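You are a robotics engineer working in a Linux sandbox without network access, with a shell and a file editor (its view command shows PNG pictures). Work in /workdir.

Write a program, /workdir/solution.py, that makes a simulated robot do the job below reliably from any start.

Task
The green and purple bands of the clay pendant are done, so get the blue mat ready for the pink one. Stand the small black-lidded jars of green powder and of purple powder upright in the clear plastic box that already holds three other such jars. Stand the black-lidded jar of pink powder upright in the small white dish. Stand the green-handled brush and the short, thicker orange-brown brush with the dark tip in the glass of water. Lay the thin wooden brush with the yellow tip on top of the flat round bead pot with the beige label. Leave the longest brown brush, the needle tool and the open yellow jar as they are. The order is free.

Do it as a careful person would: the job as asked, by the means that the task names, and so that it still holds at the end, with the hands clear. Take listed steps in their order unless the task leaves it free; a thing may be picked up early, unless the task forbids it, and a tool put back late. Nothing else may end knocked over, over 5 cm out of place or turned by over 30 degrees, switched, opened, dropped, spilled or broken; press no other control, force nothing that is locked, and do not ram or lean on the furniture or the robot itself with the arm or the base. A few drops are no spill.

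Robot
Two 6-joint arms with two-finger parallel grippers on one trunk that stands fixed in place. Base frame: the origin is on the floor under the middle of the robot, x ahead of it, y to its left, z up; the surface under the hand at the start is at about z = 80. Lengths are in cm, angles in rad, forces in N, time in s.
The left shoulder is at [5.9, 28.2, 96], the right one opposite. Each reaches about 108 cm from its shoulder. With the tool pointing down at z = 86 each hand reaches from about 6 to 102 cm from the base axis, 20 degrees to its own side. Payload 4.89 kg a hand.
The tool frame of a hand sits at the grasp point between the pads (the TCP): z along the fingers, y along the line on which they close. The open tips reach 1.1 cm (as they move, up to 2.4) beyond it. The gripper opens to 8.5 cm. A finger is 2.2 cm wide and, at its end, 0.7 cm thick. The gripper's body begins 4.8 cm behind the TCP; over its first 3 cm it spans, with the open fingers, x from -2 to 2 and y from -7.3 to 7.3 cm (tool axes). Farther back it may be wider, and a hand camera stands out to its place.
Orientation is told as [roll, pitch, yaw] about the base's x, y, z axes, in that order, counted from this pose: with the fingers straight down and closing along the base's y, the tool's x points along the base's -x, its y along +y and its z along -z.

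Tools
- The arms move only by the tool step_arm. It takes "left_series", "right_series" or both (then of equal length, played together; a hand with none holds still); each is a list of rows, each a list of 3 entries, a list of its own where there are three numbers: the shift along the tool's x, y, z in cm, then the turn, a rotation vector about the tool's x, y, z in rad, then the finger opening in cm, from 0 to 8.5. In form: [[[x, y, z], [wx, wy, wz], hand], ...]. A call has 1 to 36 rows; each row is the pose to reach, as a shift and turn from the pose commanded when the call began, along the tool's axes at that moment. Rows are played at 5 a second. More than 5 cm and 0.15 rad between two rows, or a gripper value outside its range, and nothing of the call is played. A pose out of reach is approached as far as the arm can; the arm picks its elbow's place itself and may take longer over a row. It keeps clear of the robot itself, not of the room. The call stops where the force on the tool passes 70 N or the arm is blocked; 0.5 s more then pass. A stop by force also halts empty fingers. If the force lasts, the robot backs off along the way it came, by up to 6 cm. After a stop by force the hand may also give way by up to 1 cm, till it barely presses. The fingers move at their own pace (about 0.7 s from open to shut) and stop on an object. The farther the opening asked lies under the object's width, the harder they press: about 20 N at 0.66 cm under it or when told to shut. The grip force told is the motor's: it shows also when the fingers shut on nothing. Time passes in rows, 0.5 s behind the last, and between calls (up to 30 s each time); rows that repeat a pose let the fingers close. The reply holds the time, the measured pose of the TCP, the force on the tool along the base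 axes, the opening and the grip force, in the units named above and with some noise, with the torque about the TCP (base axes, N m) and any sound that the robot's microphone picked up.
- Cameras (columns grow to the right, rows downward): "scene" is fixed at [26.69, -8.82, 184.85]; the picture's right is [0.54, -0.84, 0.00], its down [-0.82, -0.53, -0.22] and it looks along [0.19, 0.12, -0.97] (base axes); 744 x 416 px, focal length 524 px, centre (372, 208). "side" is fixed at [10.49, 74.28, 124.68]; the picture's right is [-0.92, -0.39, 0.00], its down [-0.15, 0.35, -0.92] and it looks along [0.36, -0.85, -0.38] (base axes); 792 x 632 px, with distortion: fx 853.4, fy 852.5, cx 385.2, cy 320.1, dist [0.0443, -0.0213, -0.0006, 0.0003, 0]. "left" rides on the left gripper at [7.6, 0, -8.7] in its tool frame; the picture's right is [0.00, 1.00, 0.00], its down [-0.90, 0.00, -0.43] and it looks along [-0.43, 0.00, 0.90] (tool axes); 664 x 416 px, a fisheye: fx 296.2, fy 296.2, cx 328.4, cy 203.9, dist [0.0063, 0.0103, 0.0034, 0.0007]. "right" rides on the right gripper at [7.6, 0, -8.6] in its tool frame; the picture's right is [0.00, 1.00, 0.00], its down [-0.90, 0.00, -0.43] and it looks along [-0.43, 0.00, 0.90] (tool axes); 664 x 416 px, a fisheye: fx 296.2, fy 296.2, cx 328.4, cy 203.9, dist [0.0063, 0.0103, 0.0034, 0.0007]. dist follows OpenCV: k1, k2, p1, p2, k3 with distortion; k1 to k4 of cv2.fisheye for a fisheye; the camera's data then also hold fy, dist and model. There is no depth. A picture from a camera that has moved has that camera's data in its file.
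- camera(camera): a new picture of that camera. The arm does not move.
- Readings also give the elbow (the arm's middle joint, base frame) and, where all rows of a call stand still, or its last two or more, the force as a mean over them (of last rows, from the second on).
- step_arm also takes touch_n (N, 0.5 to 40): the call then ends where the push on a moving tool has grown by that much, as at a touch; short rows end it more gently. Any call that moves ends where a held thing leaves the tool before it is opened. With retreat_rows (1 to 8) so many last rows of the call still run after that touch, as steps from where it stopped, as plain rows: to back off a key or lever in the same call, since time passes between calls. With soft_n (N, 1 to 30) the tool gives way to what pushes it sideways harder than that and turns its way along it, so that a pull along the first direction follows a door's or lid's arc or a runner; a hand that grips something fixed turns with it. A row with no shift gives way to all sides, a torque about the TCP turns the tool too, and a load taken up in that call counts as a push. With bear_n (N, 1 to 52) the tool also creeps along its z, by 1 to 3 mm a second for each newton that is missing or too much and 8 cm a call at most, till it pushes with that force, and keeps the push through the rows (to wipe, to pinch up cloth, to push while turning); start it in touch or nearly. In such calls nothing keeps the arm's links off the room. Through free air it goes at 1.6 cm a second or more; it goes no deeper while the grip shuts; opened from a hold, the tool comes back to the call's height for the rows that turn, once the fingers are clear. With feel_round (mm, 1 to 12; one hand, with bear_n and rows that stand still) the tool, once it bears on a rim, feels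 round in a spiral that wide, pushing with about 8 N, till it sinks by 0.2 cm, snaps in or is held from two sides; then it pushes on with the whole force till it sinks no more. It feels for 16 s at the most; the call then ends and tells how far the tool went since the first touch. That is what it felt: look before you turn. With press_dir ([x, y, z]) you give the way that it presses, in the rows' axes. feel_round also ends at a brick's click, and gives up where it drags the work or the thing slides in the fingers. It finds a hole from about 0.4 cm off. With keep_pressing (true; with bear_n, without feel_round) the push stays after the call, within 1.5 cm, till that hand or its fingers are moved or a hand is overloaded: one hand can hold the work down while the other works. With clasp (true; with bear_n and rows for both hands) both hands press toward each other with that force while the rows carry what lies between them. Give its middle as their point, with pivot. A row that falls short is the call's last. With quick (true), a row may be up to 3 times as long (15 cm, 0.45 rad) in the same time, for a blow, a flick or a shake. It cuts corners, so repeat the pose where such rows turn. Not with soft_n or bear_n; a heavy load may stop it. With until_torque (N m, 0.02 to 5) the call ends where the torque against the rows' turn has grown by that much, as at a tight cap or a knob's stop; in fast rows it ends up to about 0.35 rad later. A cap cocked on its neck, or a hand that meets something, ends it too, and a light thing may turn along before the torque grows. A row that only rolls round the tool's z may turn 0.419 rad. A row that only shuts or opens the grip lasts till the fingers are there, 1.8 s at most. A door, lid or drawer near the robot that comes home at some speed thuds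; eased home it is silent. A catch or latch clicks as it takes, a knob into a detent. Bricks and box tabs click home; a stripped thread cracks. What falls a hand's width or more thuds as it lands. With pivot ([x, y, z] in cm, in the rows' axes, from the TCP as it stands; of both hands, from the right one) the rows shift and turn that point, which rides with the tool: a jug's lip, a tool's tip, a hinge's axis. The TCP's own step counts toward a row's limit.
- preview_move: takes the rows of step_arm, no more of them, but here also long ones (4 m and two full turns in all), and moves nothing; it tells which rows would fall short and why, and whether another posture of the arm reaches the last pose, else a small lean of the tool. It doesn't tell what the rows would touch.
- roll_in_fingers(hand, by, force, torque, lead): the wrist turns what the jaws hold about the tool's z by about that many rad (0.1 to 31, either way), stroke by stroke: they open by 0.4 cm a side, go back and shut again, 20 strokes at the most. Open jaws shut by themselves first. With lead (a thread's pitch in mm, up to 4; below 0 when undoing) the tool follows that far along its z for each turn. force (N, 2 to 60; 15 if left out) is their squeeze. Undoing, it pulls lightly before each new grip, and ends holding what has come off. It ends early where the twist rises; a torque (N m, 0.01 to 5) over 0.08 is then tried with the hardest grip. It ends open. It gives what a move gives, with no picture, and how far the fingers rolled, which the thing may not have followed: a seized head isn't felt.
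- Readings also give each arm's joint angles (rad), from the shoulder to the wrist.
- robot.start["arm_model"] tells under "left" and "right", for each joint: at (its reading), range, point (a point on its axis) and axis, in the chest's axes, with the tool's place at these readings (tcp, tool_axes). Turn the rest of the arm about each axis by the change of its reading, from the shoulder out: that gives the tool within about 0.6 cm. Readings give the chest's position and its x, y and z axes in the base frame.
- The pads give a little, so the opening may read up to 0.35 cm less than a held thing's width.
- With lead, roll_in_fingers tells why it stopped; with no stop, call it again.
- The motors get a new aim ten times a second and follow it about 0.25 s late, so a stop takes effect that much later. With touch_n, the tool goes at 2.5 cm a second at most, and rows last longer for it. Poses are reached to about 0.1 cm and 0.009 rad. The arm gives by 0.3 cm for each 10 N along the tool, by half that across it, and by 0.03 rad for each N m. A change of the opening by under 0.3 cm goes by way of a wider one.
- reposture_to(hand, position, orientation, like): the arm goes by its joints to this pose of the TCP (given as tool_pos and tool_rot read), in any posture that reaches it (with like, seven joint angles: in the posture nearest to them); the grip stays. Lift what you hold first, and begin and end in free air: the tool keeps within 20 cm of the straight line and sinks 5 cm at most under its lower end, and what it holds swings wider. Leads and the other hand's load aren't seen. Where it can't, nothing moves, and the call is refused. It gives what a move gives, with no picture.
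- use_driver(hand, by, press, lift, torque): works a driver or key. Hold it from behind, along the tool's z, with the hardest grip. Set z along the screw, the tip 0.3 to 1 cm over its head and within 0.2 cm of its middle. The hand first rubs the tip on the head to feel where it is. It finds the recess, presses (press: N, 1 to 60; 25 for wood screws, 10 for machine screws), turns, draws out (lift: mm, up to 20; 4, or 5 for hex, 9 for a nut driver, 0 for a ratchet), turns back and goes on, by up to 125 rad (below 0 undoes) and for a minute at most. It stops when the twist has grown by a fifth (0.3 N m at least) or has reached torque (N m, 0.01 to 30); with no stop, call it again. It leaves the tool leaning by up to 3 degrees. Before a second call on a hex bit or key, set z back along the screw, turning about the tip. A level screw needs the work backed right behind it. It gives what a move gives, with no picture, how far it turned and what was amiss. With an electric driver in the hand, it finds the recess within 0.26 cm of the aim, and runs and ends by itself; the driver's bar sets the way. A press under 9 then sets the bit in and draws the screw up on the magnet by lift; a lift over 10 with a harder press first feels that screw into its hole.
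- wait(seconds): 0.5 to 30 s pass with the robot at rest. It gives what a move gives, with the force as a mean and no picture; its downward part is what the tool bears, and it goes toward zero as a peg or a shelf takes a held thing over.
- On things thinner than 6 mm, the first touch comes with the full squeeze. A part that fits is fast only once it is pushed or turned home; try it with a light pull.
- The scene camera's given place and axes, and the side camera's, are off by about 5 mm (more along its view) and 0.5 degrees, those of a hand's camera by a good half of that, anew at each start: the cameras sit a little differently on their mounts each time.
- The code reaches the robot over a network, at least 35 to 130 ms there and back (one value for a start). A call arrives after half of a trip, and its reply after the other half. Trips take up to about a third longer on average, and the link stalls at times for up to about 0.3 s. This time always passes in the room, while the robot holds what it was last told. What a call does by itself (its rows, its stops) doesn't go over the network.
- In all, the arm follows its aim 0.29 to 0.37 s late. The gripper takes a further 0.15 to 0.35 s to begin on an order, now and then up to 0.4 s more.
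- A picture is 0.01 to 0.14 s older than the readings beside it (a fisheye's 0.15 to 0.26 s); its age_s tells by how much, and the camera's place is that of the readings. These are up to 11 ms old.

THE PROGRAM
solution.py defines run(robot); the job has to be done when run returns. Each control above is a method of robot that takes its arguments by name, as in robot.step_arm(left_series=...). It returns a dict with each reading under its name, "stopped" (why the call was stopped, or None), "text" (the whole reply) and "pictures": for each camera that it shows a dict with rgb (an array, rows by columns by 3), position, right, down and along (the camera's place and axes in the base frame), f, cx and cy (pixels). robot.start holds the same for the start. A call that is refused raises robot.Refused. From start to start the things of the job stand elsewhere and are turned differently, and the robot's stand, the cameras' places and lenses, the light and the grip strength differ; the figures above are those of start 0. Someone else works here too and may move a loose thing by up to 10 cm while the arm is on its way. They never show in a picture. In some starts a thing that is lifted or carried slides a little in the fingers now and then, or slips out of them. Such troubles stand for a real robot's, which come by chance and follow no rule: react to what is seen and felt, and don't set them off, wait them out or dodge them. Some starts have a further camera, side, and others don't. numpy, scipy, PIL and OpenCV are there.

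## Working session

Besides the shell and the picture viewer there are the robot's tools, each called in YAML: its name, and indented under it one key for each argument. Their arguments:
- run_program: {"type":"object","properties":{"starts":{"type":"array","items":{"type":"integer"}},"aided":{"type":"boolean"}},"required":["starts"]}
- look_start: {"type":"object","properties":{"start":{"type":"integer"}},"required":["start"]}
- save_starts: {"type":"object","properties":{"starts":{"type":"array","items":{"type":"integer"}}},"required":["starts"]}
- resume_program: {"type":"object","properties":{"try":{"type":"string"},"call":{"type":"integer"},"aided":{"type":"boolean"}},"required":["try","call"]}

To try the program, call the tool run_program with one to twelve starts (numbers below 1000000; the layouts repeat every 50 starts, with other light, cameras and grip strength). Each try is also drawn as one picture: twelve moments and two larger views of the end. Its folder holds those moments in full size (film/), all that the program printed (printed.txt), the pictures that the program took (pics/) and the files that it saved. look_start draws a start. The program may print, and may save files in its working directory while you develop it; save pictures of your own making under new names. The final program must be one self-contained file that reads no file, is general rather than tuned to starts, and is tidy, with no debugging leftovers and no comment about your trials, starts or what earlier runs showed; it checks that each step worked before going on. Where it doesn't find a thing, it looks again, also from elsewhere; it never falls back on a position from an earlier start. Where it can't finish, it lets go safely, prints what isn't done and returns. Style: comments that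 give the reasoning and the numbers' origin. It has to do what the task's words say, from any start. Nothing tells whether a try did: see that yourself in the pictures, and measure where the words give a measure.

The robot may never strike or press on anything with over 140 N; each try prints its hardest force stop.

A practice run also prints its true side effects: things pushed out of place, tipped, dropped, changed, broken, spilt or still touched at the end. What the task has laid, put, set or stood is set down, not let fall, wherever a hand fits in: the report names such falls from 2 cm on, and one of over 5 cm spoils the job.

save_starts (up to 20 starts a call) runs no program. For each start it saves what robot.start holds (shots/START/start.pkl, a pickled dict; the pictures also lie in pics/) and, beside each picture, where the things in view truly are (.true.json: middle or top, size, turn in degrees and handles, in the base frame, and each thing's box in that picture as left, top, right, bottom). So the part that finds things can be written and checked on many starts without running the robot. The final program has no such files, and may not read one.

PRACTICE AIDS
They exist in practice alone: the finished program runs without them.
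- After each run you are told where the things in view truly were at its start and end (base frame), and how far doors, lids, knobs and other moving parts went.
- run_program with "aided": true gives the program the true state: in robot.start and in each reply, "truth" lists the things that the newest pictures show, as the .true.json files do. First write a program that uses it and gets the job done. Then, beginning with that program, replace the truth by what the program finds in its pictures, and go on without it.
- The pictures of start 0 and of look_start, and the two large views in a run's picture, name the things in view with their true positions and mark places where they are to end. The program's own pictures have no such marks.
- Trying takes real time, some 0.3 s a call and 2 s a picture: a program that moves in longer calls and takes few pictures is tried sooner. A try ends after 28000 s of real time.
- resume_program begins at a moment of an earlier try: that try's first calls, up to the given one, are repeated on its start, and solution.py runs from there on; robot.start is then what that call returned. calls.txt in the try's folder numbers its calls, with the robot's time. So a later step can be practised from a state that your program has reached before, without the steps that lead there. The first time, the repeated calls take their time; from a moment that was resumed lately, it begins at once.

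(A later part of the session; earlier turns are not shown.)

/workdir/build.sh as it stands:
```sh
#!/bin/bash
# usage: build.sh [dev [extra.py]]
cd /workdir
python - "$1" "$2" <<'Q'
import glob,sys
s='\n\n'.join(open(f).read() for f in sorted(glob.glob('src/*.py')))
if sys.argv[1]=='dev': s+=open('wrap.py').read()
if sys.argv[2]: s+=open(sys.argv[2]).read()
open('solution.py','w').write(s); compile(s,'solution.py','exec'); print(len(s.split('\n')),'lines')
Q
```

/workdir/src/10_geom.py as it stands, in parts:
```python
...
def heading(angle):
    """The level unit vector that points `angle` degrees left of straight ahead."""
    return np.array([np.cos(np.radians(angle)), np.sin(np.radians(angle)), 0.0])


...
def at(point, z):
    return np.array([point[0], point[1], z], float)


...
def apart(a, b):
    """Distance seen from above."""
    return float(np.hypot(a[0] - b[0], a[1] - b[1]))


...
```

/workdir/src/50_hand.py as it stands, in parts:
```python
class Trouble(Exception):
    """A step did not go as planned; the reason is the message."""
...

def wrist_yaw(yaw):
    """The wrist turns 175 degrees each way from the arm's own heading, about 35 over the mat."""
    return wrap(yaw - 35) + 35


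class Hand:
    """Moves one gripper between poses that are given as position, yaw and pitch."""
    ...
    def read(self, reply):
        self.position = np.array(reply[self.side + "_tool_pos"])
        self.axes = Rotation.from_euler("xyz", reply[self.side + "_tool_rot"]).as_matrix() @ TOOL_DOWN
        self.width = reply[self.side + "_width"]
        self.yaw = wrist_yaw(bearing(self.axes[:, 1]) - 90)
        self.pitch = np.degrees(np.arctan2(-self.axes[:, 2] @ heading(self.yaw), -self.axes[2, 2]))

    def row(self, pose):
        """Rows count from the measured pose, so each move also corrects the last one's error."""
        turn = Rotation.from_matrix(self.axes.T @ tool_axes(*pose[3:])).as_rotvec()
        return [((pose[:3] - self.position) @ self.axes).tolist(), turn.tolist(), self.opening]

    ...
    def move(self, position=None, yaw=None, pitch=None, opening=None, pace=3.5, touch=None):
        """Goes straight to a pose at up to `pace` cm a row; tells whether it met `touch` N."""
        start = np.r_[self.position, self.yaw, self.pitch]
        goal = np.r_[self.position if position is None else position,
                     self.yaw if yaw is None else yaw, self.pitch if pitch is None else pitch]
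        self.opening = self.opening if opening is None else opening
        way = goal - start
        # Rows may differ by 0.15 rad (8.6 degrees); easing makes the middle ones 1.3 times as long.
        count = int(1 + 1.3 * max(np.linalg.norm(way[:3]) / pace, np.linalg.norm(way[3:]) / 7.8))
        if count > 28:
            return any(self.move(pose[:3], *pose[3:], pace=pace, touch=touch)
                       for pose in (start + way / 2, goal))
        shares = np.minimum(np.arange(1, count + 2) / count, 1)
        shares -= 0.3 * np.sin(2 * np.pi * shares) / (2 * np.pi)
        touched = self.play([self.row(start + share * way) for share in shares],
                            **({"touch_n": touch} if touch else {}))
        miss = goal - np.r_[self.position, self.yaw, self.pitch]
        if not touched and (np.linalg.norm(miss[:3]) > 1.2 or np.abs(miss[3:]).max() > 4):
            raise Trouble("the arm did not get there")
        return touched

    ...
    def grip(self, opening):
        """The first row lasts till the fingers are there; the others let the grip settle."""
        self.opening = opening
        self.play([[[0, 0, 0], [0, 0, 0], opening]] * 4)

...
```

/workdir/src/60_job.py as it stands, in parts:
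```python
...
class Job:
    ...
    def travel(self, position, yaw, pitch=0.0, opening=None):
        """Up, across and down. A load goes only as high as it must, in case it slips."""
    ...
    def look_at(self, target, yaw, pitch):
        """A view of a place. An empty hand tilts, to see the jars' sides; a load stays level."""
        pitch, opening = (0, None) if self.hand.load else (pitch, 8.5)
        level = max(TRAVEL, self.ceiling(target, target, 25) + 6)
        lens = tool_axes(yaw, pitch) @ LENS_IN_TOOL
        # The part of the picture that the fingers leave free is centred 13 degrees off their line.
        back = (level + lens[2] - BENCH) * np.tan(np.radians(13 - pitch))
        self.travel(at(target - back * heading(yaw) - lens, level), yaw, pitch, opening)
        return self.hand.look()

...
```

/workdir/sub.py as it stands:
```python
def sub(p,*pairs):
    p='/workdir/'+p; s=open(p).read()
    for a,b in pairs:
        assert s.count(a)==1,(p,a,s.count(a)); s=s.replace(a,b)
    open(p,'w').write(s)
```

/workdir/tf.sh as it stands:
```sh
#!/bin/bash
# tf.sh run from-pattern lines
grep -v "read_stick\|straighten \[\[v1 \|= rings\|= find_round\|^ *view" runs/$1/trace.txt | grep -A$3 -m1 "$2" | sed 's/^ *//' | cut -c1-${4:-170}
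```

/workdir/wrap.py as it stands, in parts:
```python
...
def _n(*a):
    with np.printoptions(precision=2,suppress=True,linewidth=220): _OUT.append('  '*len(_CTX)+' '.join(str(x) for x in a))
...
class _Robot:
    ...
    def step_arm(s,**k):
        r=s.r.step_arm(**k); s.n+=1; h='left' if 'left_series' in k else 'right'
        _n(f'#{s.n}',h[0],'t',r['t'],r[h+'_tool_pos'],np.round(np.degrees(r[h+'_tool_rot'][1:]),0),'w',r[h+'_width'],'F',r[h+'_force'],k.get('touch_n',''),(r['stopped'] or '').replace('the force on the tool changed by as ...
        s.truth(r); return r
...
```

```bash
cd /workdir && ./tf.sh 010_start17 "> into_box" 22 150; cat > inj2.py <<'P'

# real drops in mid-carry, to exercise the recovery
_dropped=set(); _mv=Hand.move
def _mv2(h,position=None,yaw=None,pitch=None,opening=None,**k):
    if h.load and h.load not in _dropped and position is not None and apart(position,h.position)>6:
        _dropped.add(h.load); rs=np.random.default_rng(int(abs(h.position[0]*1000))); f=rs.uniform(0.1,0.6)
        a=np.r_[h.position,h.yaw,h.pitch]; b=np.r_[position,yaw,pitch]; way=b-a
        n=int(1+1.3*max(np.linalg.norm(way[:3])/3.5,np.linalg.norm(way[3:])/7.8)); rows=[h.row(a+s*way) for s in np.arange(1,n+1)/n]
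        cut=max(1,int(f*n)-2)
        for r in rows[cut:]: r[2]=h.width+1.5
        _n('DROP',h.load); h.read(h.robot.step_arm(right_series=rows[:cut+5]))
        h.grip(h.opening)
    return _mv(h,position,yaw,pitch,opening,**k)
Hand.move=_mv2
P
./build.sh dev inj2.py
```

```text
> into_box [ green jar False]
= free_spot [Box([ 62.04 -19.08  83.65] 65.5 score=0.00 filled=41) True []] -> [[ 65.04 -19.08] -9.50] (0.1s)
#28 r t 69.2 [59.95, -8.22, 93.08] [0. 0.] w 3.55 F [-0.9, 0.2, -0.9]   
TRUTH green mica jar [59.9 -8.2 90.3] yaw 35.0 tilt 1
#29 r t 71.1 [65.01, -19.03, 93.36] [ -0. -10.] w 3.55 F [1.0, 0.0, -0.1]   
TRUTH green mica jar [ 65.  -19.   90.5] yaw 26.0 tilt 1
#30 r t 72.2 [65.09, -19.07, 91.06] [ -0. -10.] w 3.55 F [0.2, 0.3, 0.3]   
TRUTH green mica jar [ 65.1 -19.1  88.2] yaw 26.0 tilt 1
= unmoved [Box([ 62.04 -19.08  83.65] 65.5 score=0.00 filled=41) v11] -> False (0.1s)
! into_box Trouble('the box does not show under the hand')
#32 r t 73.4 [65.11, -19.05, 93.1] [  0. -10.] w 3.55 F [-0.5, 0.6, -0.8]   
TRUTH green mica jar [ 65.1 -19.   90.3] yaw 26.0 tilt 1
> search_box [ [ 62.04 -19.08  83.65]]
> box_among [ [[ 62.04 -19.08  83.65]]]
#33 r t 76.1 [63.1, -20.69, 96.13] [  0. -60.] w 3.55 F [-0.4, 0.4, 0.5]   
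TRUTH green mica jar [ 63.1 -20.7  93.3] yaw -25.0 tilt 0
#35 r t 80.1 [63.69, -18.27, 96.07] [-0. 25.] w 3.55 F [-0.5, -0.4, 0.0]   
TRUTH green mica jar [ 63.7 -18.2  93.3] yaw 60.0 tilt 1
#37 r t 84.1 [61.38, -17.35, 96.11] [  0. 110.] w 3.55 F [0.3, 0.2, -0.4]   
TRUTH green mica jar [ 61.4 -17.4  93.3] yaw 145.0 tilt 0
= find_box [[v12 v13 v14] [ 62.04 -19.08  83.65]] -> Box([ 68.99 -25.63  83.65] 64.0 score=0.00 filled=55) (2.6s)
= box_among  -> True (2.7s)
> into_box [ green jar False]
1464 lines
```

run_program:
  starts: [18,19]
  aided: true

```text
start 18: the program ran to its end; ended at 1574 s after 809 calls; force stops 0; side effects: jar purple tipped; jar purple was dropped, not set down; brush green was dropped, not set down; brush used was dropped, not set down; purple mica jar was let fall 6 cm into its place; picture: runs/011_start18/film.png
truly, at the start (base frame, cm): green mica jar middle [60.0, -8.0, 81.8], turned 35.0 degrees; clear pigment box top [68.9, -25.6, 80.1], turned -116.0 degrees; purple mica jar middle [55.3, 24.9, 81.8], turned 92.0 degrees; pink mica jar middle [60.5, 18.1, 81.8], turned 28.0 degrees; mixing dish top [46.9, 25.8, 80.5], turned 95.0 degrees; thin paint brush middle [47.4, 6.7, 80.4], turned -69.0 degrees; water cup top [44.5, -6.9, 80.6], turned -90.0 degrees; round paint brush middle [41.2, 6.5, 80.4], turned 92.0 degrees; bead pot middle [57.2, 1.6, 80.7], turned 67.0 degrees; short paint brush middle [44.2, 4.5, 80.4], turned -79.0 degrees; green mica jar lid middle [60.0, -8.0, 83.0], turned 35.0 degrees; purple mica jar lid middle [55.3, 24.9, 83.0], turned 92.0 degrees; brush water glass middle [44.5, -6.8, 83.9], turned -90.0 degrees; long paint brush middle [49.9, -10.8, 80.5], turned -7.0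 degrees; glitter pot lid middle [52.9, -7.2, 80.9], turned -70.0 degrees; gold mica jar lid middle [63.8, -26.5, 83.0], turned -13.0 degrees
truly, at the end (base frame, cm): green mica jar middle [71.7, -25.8, 81.8], turned 34.0 degrees; clear pigment box top [68.9, -25.6, 80.1], turned -116.0 degrees; purple mica jar middle [58.0, 6.6, 82.1], turned 67.0 degrees; pink mica jar middle [46.7, 25.7, 82.2], turned 28.0 degrees; mixing dish top [46.9, 25.8, 80.5], turned 95.0 degrees; thin paint brush middle [41.6, -6.2, 88.0], turned -1.0 degrees; water cup top [44.5, -6.9, 80.6], turned -90.0 degrees; round paint brush middle [57.1, 1.5, 81.8], turned 25.0 degrees; bead pot middle [57.2, 1.6, 80.7], turned 67.0 degrees; short paint brush middle [41.7, -6.9, 87.8], turned 1.0 degrees; glaze pot lid middle [58.0, -45.5, 84.3], turned 166.0 degrees; paper wipe middle [46.8, -52.8, 80.6]; clay scrap middle [54.0, -34.4, 84.6], turned 168.0 degrees; glaze pot middle [58.0, -45.5, 82.3], turned 166.0 degrees; clear plastic bag middle [53.8, -34.3, 84.5]; clay scrap middle [53.8, -34.6, 83.9], turned -124.0 degrees
Trouble: the green jar slipped out of the fingers.
Trouble: the purple jar slipped out of the fingers.
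Trouble: the arm did not get there.
Trouble: the purple jar is not to be seen.
Trouble: the pink jar slipped out of the fingers.
Trouble: the short brush slipped out of the fingers.
Trouble: the green brush slipped out of the fingers.
Trouble: the green brush is not to be seen.
Trouble: the yellow-tipped brush slipped out of the fingers.
Trouble: the yellow-tipped brush is no longer where it was.
Trouble: the yellow-tipped brush is no longer where it was.
Trouble: the yellow-tipped brush is no longer where it was.
Trouble: the yellow-tipped brush is no longer where it was.
Trouble: the purple jar is no longer where it was.
Trouble: the arm did not get there.
Trouble: the purple jar is not to be seen.
Trouble: the arm did not get there.
Trouble: the green brush slipped out of the fingers.
Trouble: the yellow-tipped brush is no longer where it was.
Trouble: the yellow-tipped brush is no longer where it was.
Trouble: the yellow-tipped brush is no longer where it was.
Trying again: the yellow-tipped brush does not get down onto the pot.
Trouble: the purple jar is not to be seen.
Not done: the purple jar is not at the box.

start 19: the program ran to its end; ended at 1648 s after 849 calls; force stops 0; side effects: jar pink tipped; brush long was pushed out of place; needle tool was pushed out of place; brush green was dropped, not set down; picture: runs/011_start19/film.png
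truly, at the start (base frame, cm): green mica jar middle [60.0, -8.0, 81.8], turned 35.0 degrees; clear pigment box top [68.9, -25.6, 80.1], turned -116.0 degrees; purple mica jar middle [55.3, 24.9, 81.8], turned 92.0 degrees; pink mica jar middle [60.5, 18.1, 81.8], turned 28.0 degrees; mixing dish top [45.5, 25.7, 80.5], turned 108.0 degrees; thin paint brush middle [47.4, 6.7, 80.4], turned -69.0 degrees; water cup top [44.5, -6.9, 80.7], turned -90.0 degrees; round paint brush middle [41.2, 6.5, 80.4], turned 92.0 degrees; bead pot middle [57.2, 1.6, 80.7], turned 67.0 degrees; short paint brush middle [44.2, 4.5, 80.4], turned -79.0 degrees; green mica jar lid middle [60.0, -8.0, 83.0], turned 35.0 degrees; long paint brush middle [49.9, -10.8, 80.5], turned -7.0 degrees; brush water glass middle [44.5, -6.8, 83.9], turned -90.0 degrees; glitter pot lid middle [52.9, -7.2, 80.9], turned -70.0 degrees; gold mica jar lid middle [63.8, -26.5, 83.0], turned -13.0 degrees; glitter pot middle [52.9, -7.2, 80.6], turned -70.0 degrees
truly, at the end (base frame, cm): green mica jar middle [72.0, -25.9, 81.8], turned 24.0 degrees; clear pigment box top [68.9, -25.6, 80.1], turned -116.0 degrees; purple mica jar middle [72.6, -20.6, 81.8], turned 154.0 degrees; pink mica jar middle [57.7, 23.7, 81.9], turned -7.0 degrees; mixing dish top [45.5, 25.7, 80.5], turned 108.0 degrees; thin paint brush middle [48.4, -3.4, 80.4], turned -84.0 degrees; water cup top [44.5, -6.9, 80.6], turned -90.0 degrees; round paint brush middle [57.2, 1.5, 81.8], turned 95.0 degrees; bead pot middle [57.2, 1.6, 80.7], turned 67.0 degrees; short paint brush middle [41.7, -6.8, 87.8], turned 0.0 degrees; glaze pot lid middle [58.0, -45.5, 84.3], turned 166.0 degrees; paper wipe middle [46.8,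 -52.8, 80.6]; clay scrap middle [54.0, -34.4, 84.6], turned 168.0 degrees; glaze pot middle [58.0, -45.5, 82.3], turned 166.0 degrees; clear plastic bag middle [53.8, -34.3, 84.5]; clay scrap middle [53.8, -34.6, 83.9], turned -124.0 degrees
Trouble: the green jar slipped out of the fingers.
Trouble: the purple jar slipped out of the fingers.
Trouble: the pink jar slipped out of the fingers.
Trouble: the pink jar is not to be seen.
Trouble: the short brush slipped out of the fingers.
Trouble: the green brush slipped out of the fingers.
Trouble: the green brush is not to be seen.
Trouble: the yellow-tipped brush slipped out of the fingers.
Trouble: the fingers missed the yellow-tipped brush.
Trouble: the fingers missed the yellow-tipped brush.
Trouble: the fingers missed the yellow-tipped brush.
Trouble: the fingers missed the yellow-tipped brush.
Trouble: the arm did not get there.
Trouble: the pink jar is not to be seen.
Trouble: the arm did not get there.
Trouble: the arm did not get there.
Trouble: the green brush is not to be seen.
Trouble: the yellow-tipped brush is no longer where it was.
Trouble: the yellow-tipped brush is no longer where it was.
Trouble: the yellow-tipped brush is no longer where it was.
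Trouble: the yellow-tipped brush is no longer where it was.
Trouble: the fingers missed the yellow-tipped brush.
Trouble: the arm did not get there.
Trouble: the pink jar is not to be seen.
Trouble: the arm did not get there.
Trouble: the arm did not get there.
Trouble: the green brush is not to be seen.
Trouble: the fingers missed the yellow-tipped brush.
Not done: the pink jar is not at the dish.
Not done: the green brush is not at the glass.
```

```bash
cd /workdir && for r in 011_start18 011_start19; do echo == $r; grep -B2 "did not get there" runs/$r/trace.txt | grep "#" | sed 's/^ *//' | cut -c1-130 | sort -u -k5,7 | head -6; grep -A6 "DROP" runs/$r/trace.txt | grep "DROP\|TRUTH" | sed 's/^ *//' | cut -c1-90; grep -B1 "TRUTH long\|TRUTH needle" runs/$r/trace.txt | sed 's/^ *//' | cut -c1-110 | head -20; done
```

```text
== 011_start18
#112 r t 238.8 [59.53, 19.86, 96.01] [17. 18.] w 8.53 F [-0.3, 0.3, 1.0]   
#540 r t 1048.1 [59.58, 19.8, 96.16] [17. 18.] w 8.52 F [0.1, 0.0, 1.0]   
#507 r t 986.1 [59.59, 19.64, 96.11] [17. 19.] w 8.52 F [-0.9, -0.2, 0.5]   
DROP green jar
TRUTH green mica jar [ 63.3 -12.8  82.2] yaw 40.0 tilt 16
DROP purple jar
TRUTH purple mica jar [57.9  6.6 82.2] yaw 69.0 tilt 98
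DROP pink jar
TRUTH pink mica jar [55.  21.9 81.8] yaw 29.0 tilt 0
DROP short brush
TRUTH round paint brush [41.5  6.5 80.4] yaw 95.0 tilt 0
TRUTH short paint brush [45.   5.4 80.4] yaw -76.0 tilt 0
DROP green brush
TRUTH thin paint brush [47.2  0.5 80.6] yaw -30.0 tilt 2
DROP yellow-tipped brush
TRUTH round paint brush [48.1  5.3 80.7] yaw 102.0 tilt 3
#50 r t 117.8 [53.72, -3.73, 96.06] [-12. 110.] w 8.52 F [0.1, -0.3, 0.2]   
TRUTH long paint brush [ 49.9 -12.9  80.7] yaw 4.0 tilt 1
--
#104 r t 223.8 [53.94, 23.61, 96.03] [19. 84.] w 8.53 F [-0.5, 0.3, -1.1]   
TRUTH needle tool [56.9  8.8 80.5] yaw -32.0 tilt 4
--
#129 r t 270.7 [54.54, -4.6, 96.03] [  2. -60.] w 8.53 F [0.1, 0.1, 0.3]   
TRUTH long paint brush [ 49.8 -12.9  80.5] yaw 4.0 tilt 0
--
TRUTH round paint brush [57.2  1.6 83.9] yaw 95.0 tilt 91
TRUTH needle tool [56.9  8.8 80.5] yaw -31.0 tilt 4
== 011_start19
#484 r t 953.8 [56.27, 20.82, 96.51] [18. 64.] w 8.53 F [-0.6, -0.3, 0.2]   
#718 r t 1394.8 [56.34, 20.76, 96.49] [18. 64.] w 8.53 F [0.9, -0.5, -0.1]   
#435 r t 859.0 [56.35, 20.9, 96.38] [18. 64.] w 8.53 F [0.1, -0.7, -0.7]   
#669 r t 1300.1 [56.43, 20.84, 96.46] [18. 64.] w 8.53 F [-0.1, 0.0, -0.4]   
#493 r t 971.9 [59.33, 19.34, 95.97] [18. 21.] w 8.53 F [-0.6, -0.7, 0.8]   
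#727 r t 1413.2 [59.41, 19.32, 95.95] [18. 21.] w 8.53 F [0.2, -0.7, -0.5]   
DROP green jar
TRUTH green mica jar [ 63.8 -12.8  81.8] yaw 34.0 tilt 0
DROP purple jar
TRUTH purple mica jar [62.3  4.4 82.3] yaw 130.0 tilt 21
DROP pink jar
TRUTH pink mica jar [57.7 23.7 81.9] yaw -7.0 tilt 90
DROP short brush
TRUTH short paint brush [45.5  4.9 80.4] yaw -73.0 tilt 135
DROP green brush
TRUTH thin paint brush [46.9  1.  81.2] yaw -45.0 tilt 4
DROP yellow-tipped brush
TRUTH thin paint brush [49.  -3.3 80.5] yaw -86.0 tilt 34
TRUTH round paint brush [47.4  4.5 80.4] yaw 98.0 tilt 45
#88 r t 193.5 [61.7, 4.25, 90.22] [ 0. 30.] w 5.51 F [0.5, 0.6, 0.5]   
TRUTH needle tool [57.   8.7 80.5] yaw -29.0 tilt 25
--
#145 r t 303.7 [52.09, -5.51, 96.19] [   2. -110.] w 8.49 F [0.3, -0.4, 0.1]   
TRUTH long paint brush [ 50.  -14.7  80.5] yaw 18.0 tilt 45
--
#382 r t 754.2 [47.32, 5.99, 82.75] [ 0. 96.] w 1.78 F [0.6, -0.2, 0.2] 4  5 : TOUCH 
TRUTH needle tool [57.   8.8 80.5] yaw -29.0 tilt 45
```

View /workdir/runs/011_start19/film.png

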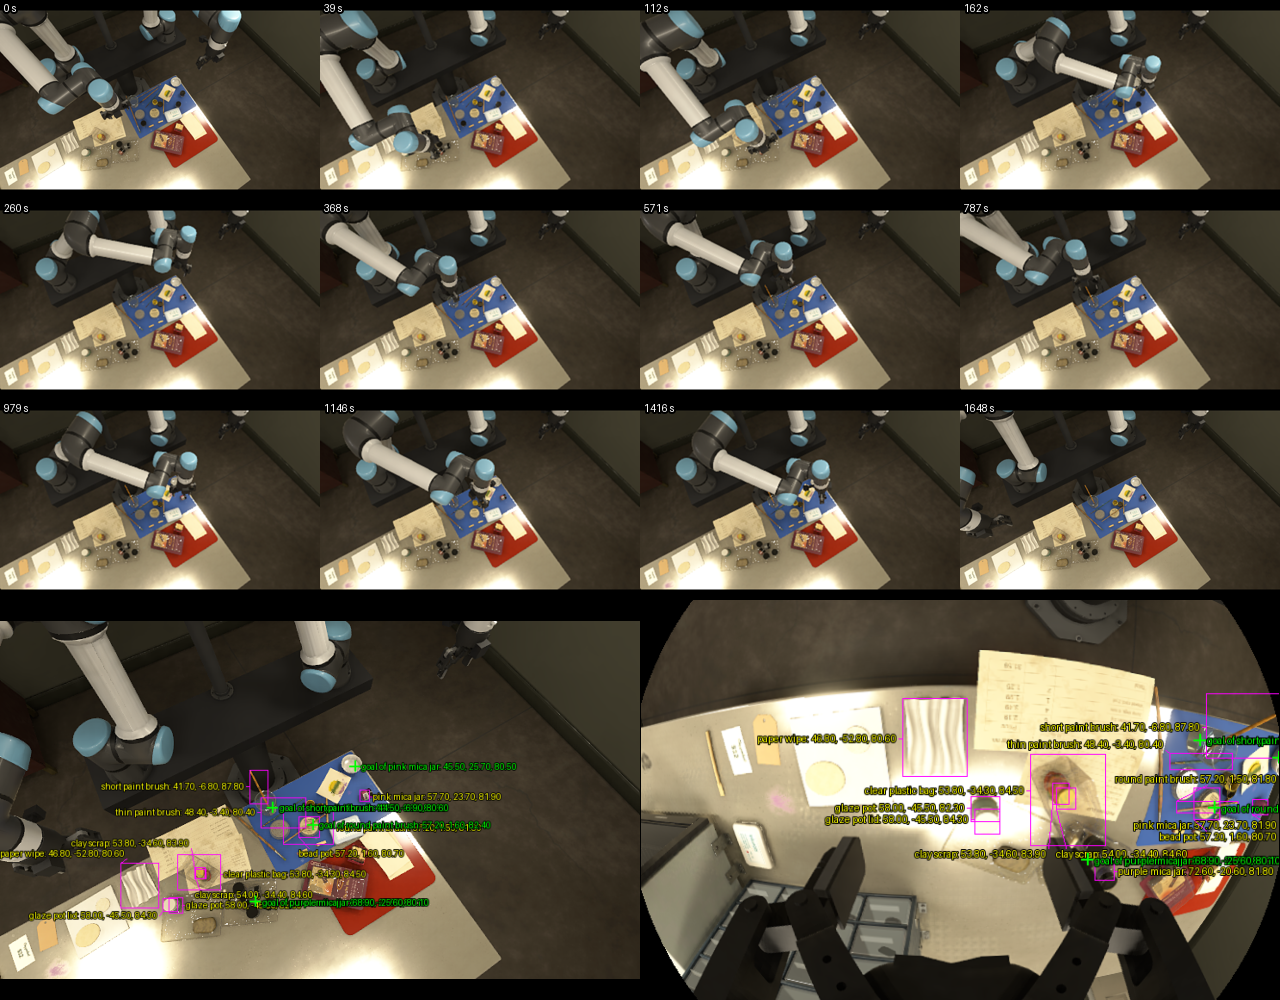

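```bash
cd /workdir && grep -B3 -m2 "did not get there" runs/011_start19/trace.txt | sed 's/^ *//' | cut -c1-200; ls runs/011_start19; sed -n '433,437p;483,485p' runs/011_start19/calls.txt | cut -c1-300
```

```text
#433 r t 856.3 [52.37, -2.05, 101.8] [  2. 110.] w 8.53 F [0.0, 0.9, -0.2]   
view 157 right
#435 r t 859.0 [56.35, 20.9, 96.38] [18. 64.] w 8.53 F [0.1, -0.7, -0.7]   
! search Trouble('the arm did not get there')
--
#482 r t 950.9 [52.3, -1.87, 101.76] [  2. 110.] w 8.53 F [0.7, 0.2, 0.9]   
view 181 right
#484 r t 953.8 [56.27, 20.82, 96.51] [18. 64.] w 8.53 F [-0.6, -0.3, 0.2]   
! search Trouble('the arm did not get there')
calls.txt
film
film.png
log.pkl
pics
printed.txt
solution.py
trace.txt
433 856.3 s step_arm
434 856.4 s camera
435 859.0 s step_arm
436 861.1 s step_arm
437 861.2 s camera
483 951.0 s camera
484 953.8 s step_arm
485 955.9 s step_arm
```

```bash
cd /workdir && python - <<'P'
from sub import sub
sub('src/50_hand.py',('''def wrist_yaw(yaw):''','''class OutOfReach(Trouble):
    """The arm ended a move short of its pose, without having met anything."""


def wrist_yaw(yaw):'''),('raise Trouble("the arm did not get there")','raise OutOfReach("the arm did not get there")'))
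sub('src/60_job.py',('''        self.travel(at(target - back * heading(yaw) - lens, level), yaw, pitch, opening)
''','''        with contextlib.suppress(OutOfReach):  # a view from a little short of there does as well
            self.travel(at(target - back * heading(yaw) - lens, level), yaw, pitch, opening)
'''))
P
./build.sh dev
```

```text
1455 lines
```

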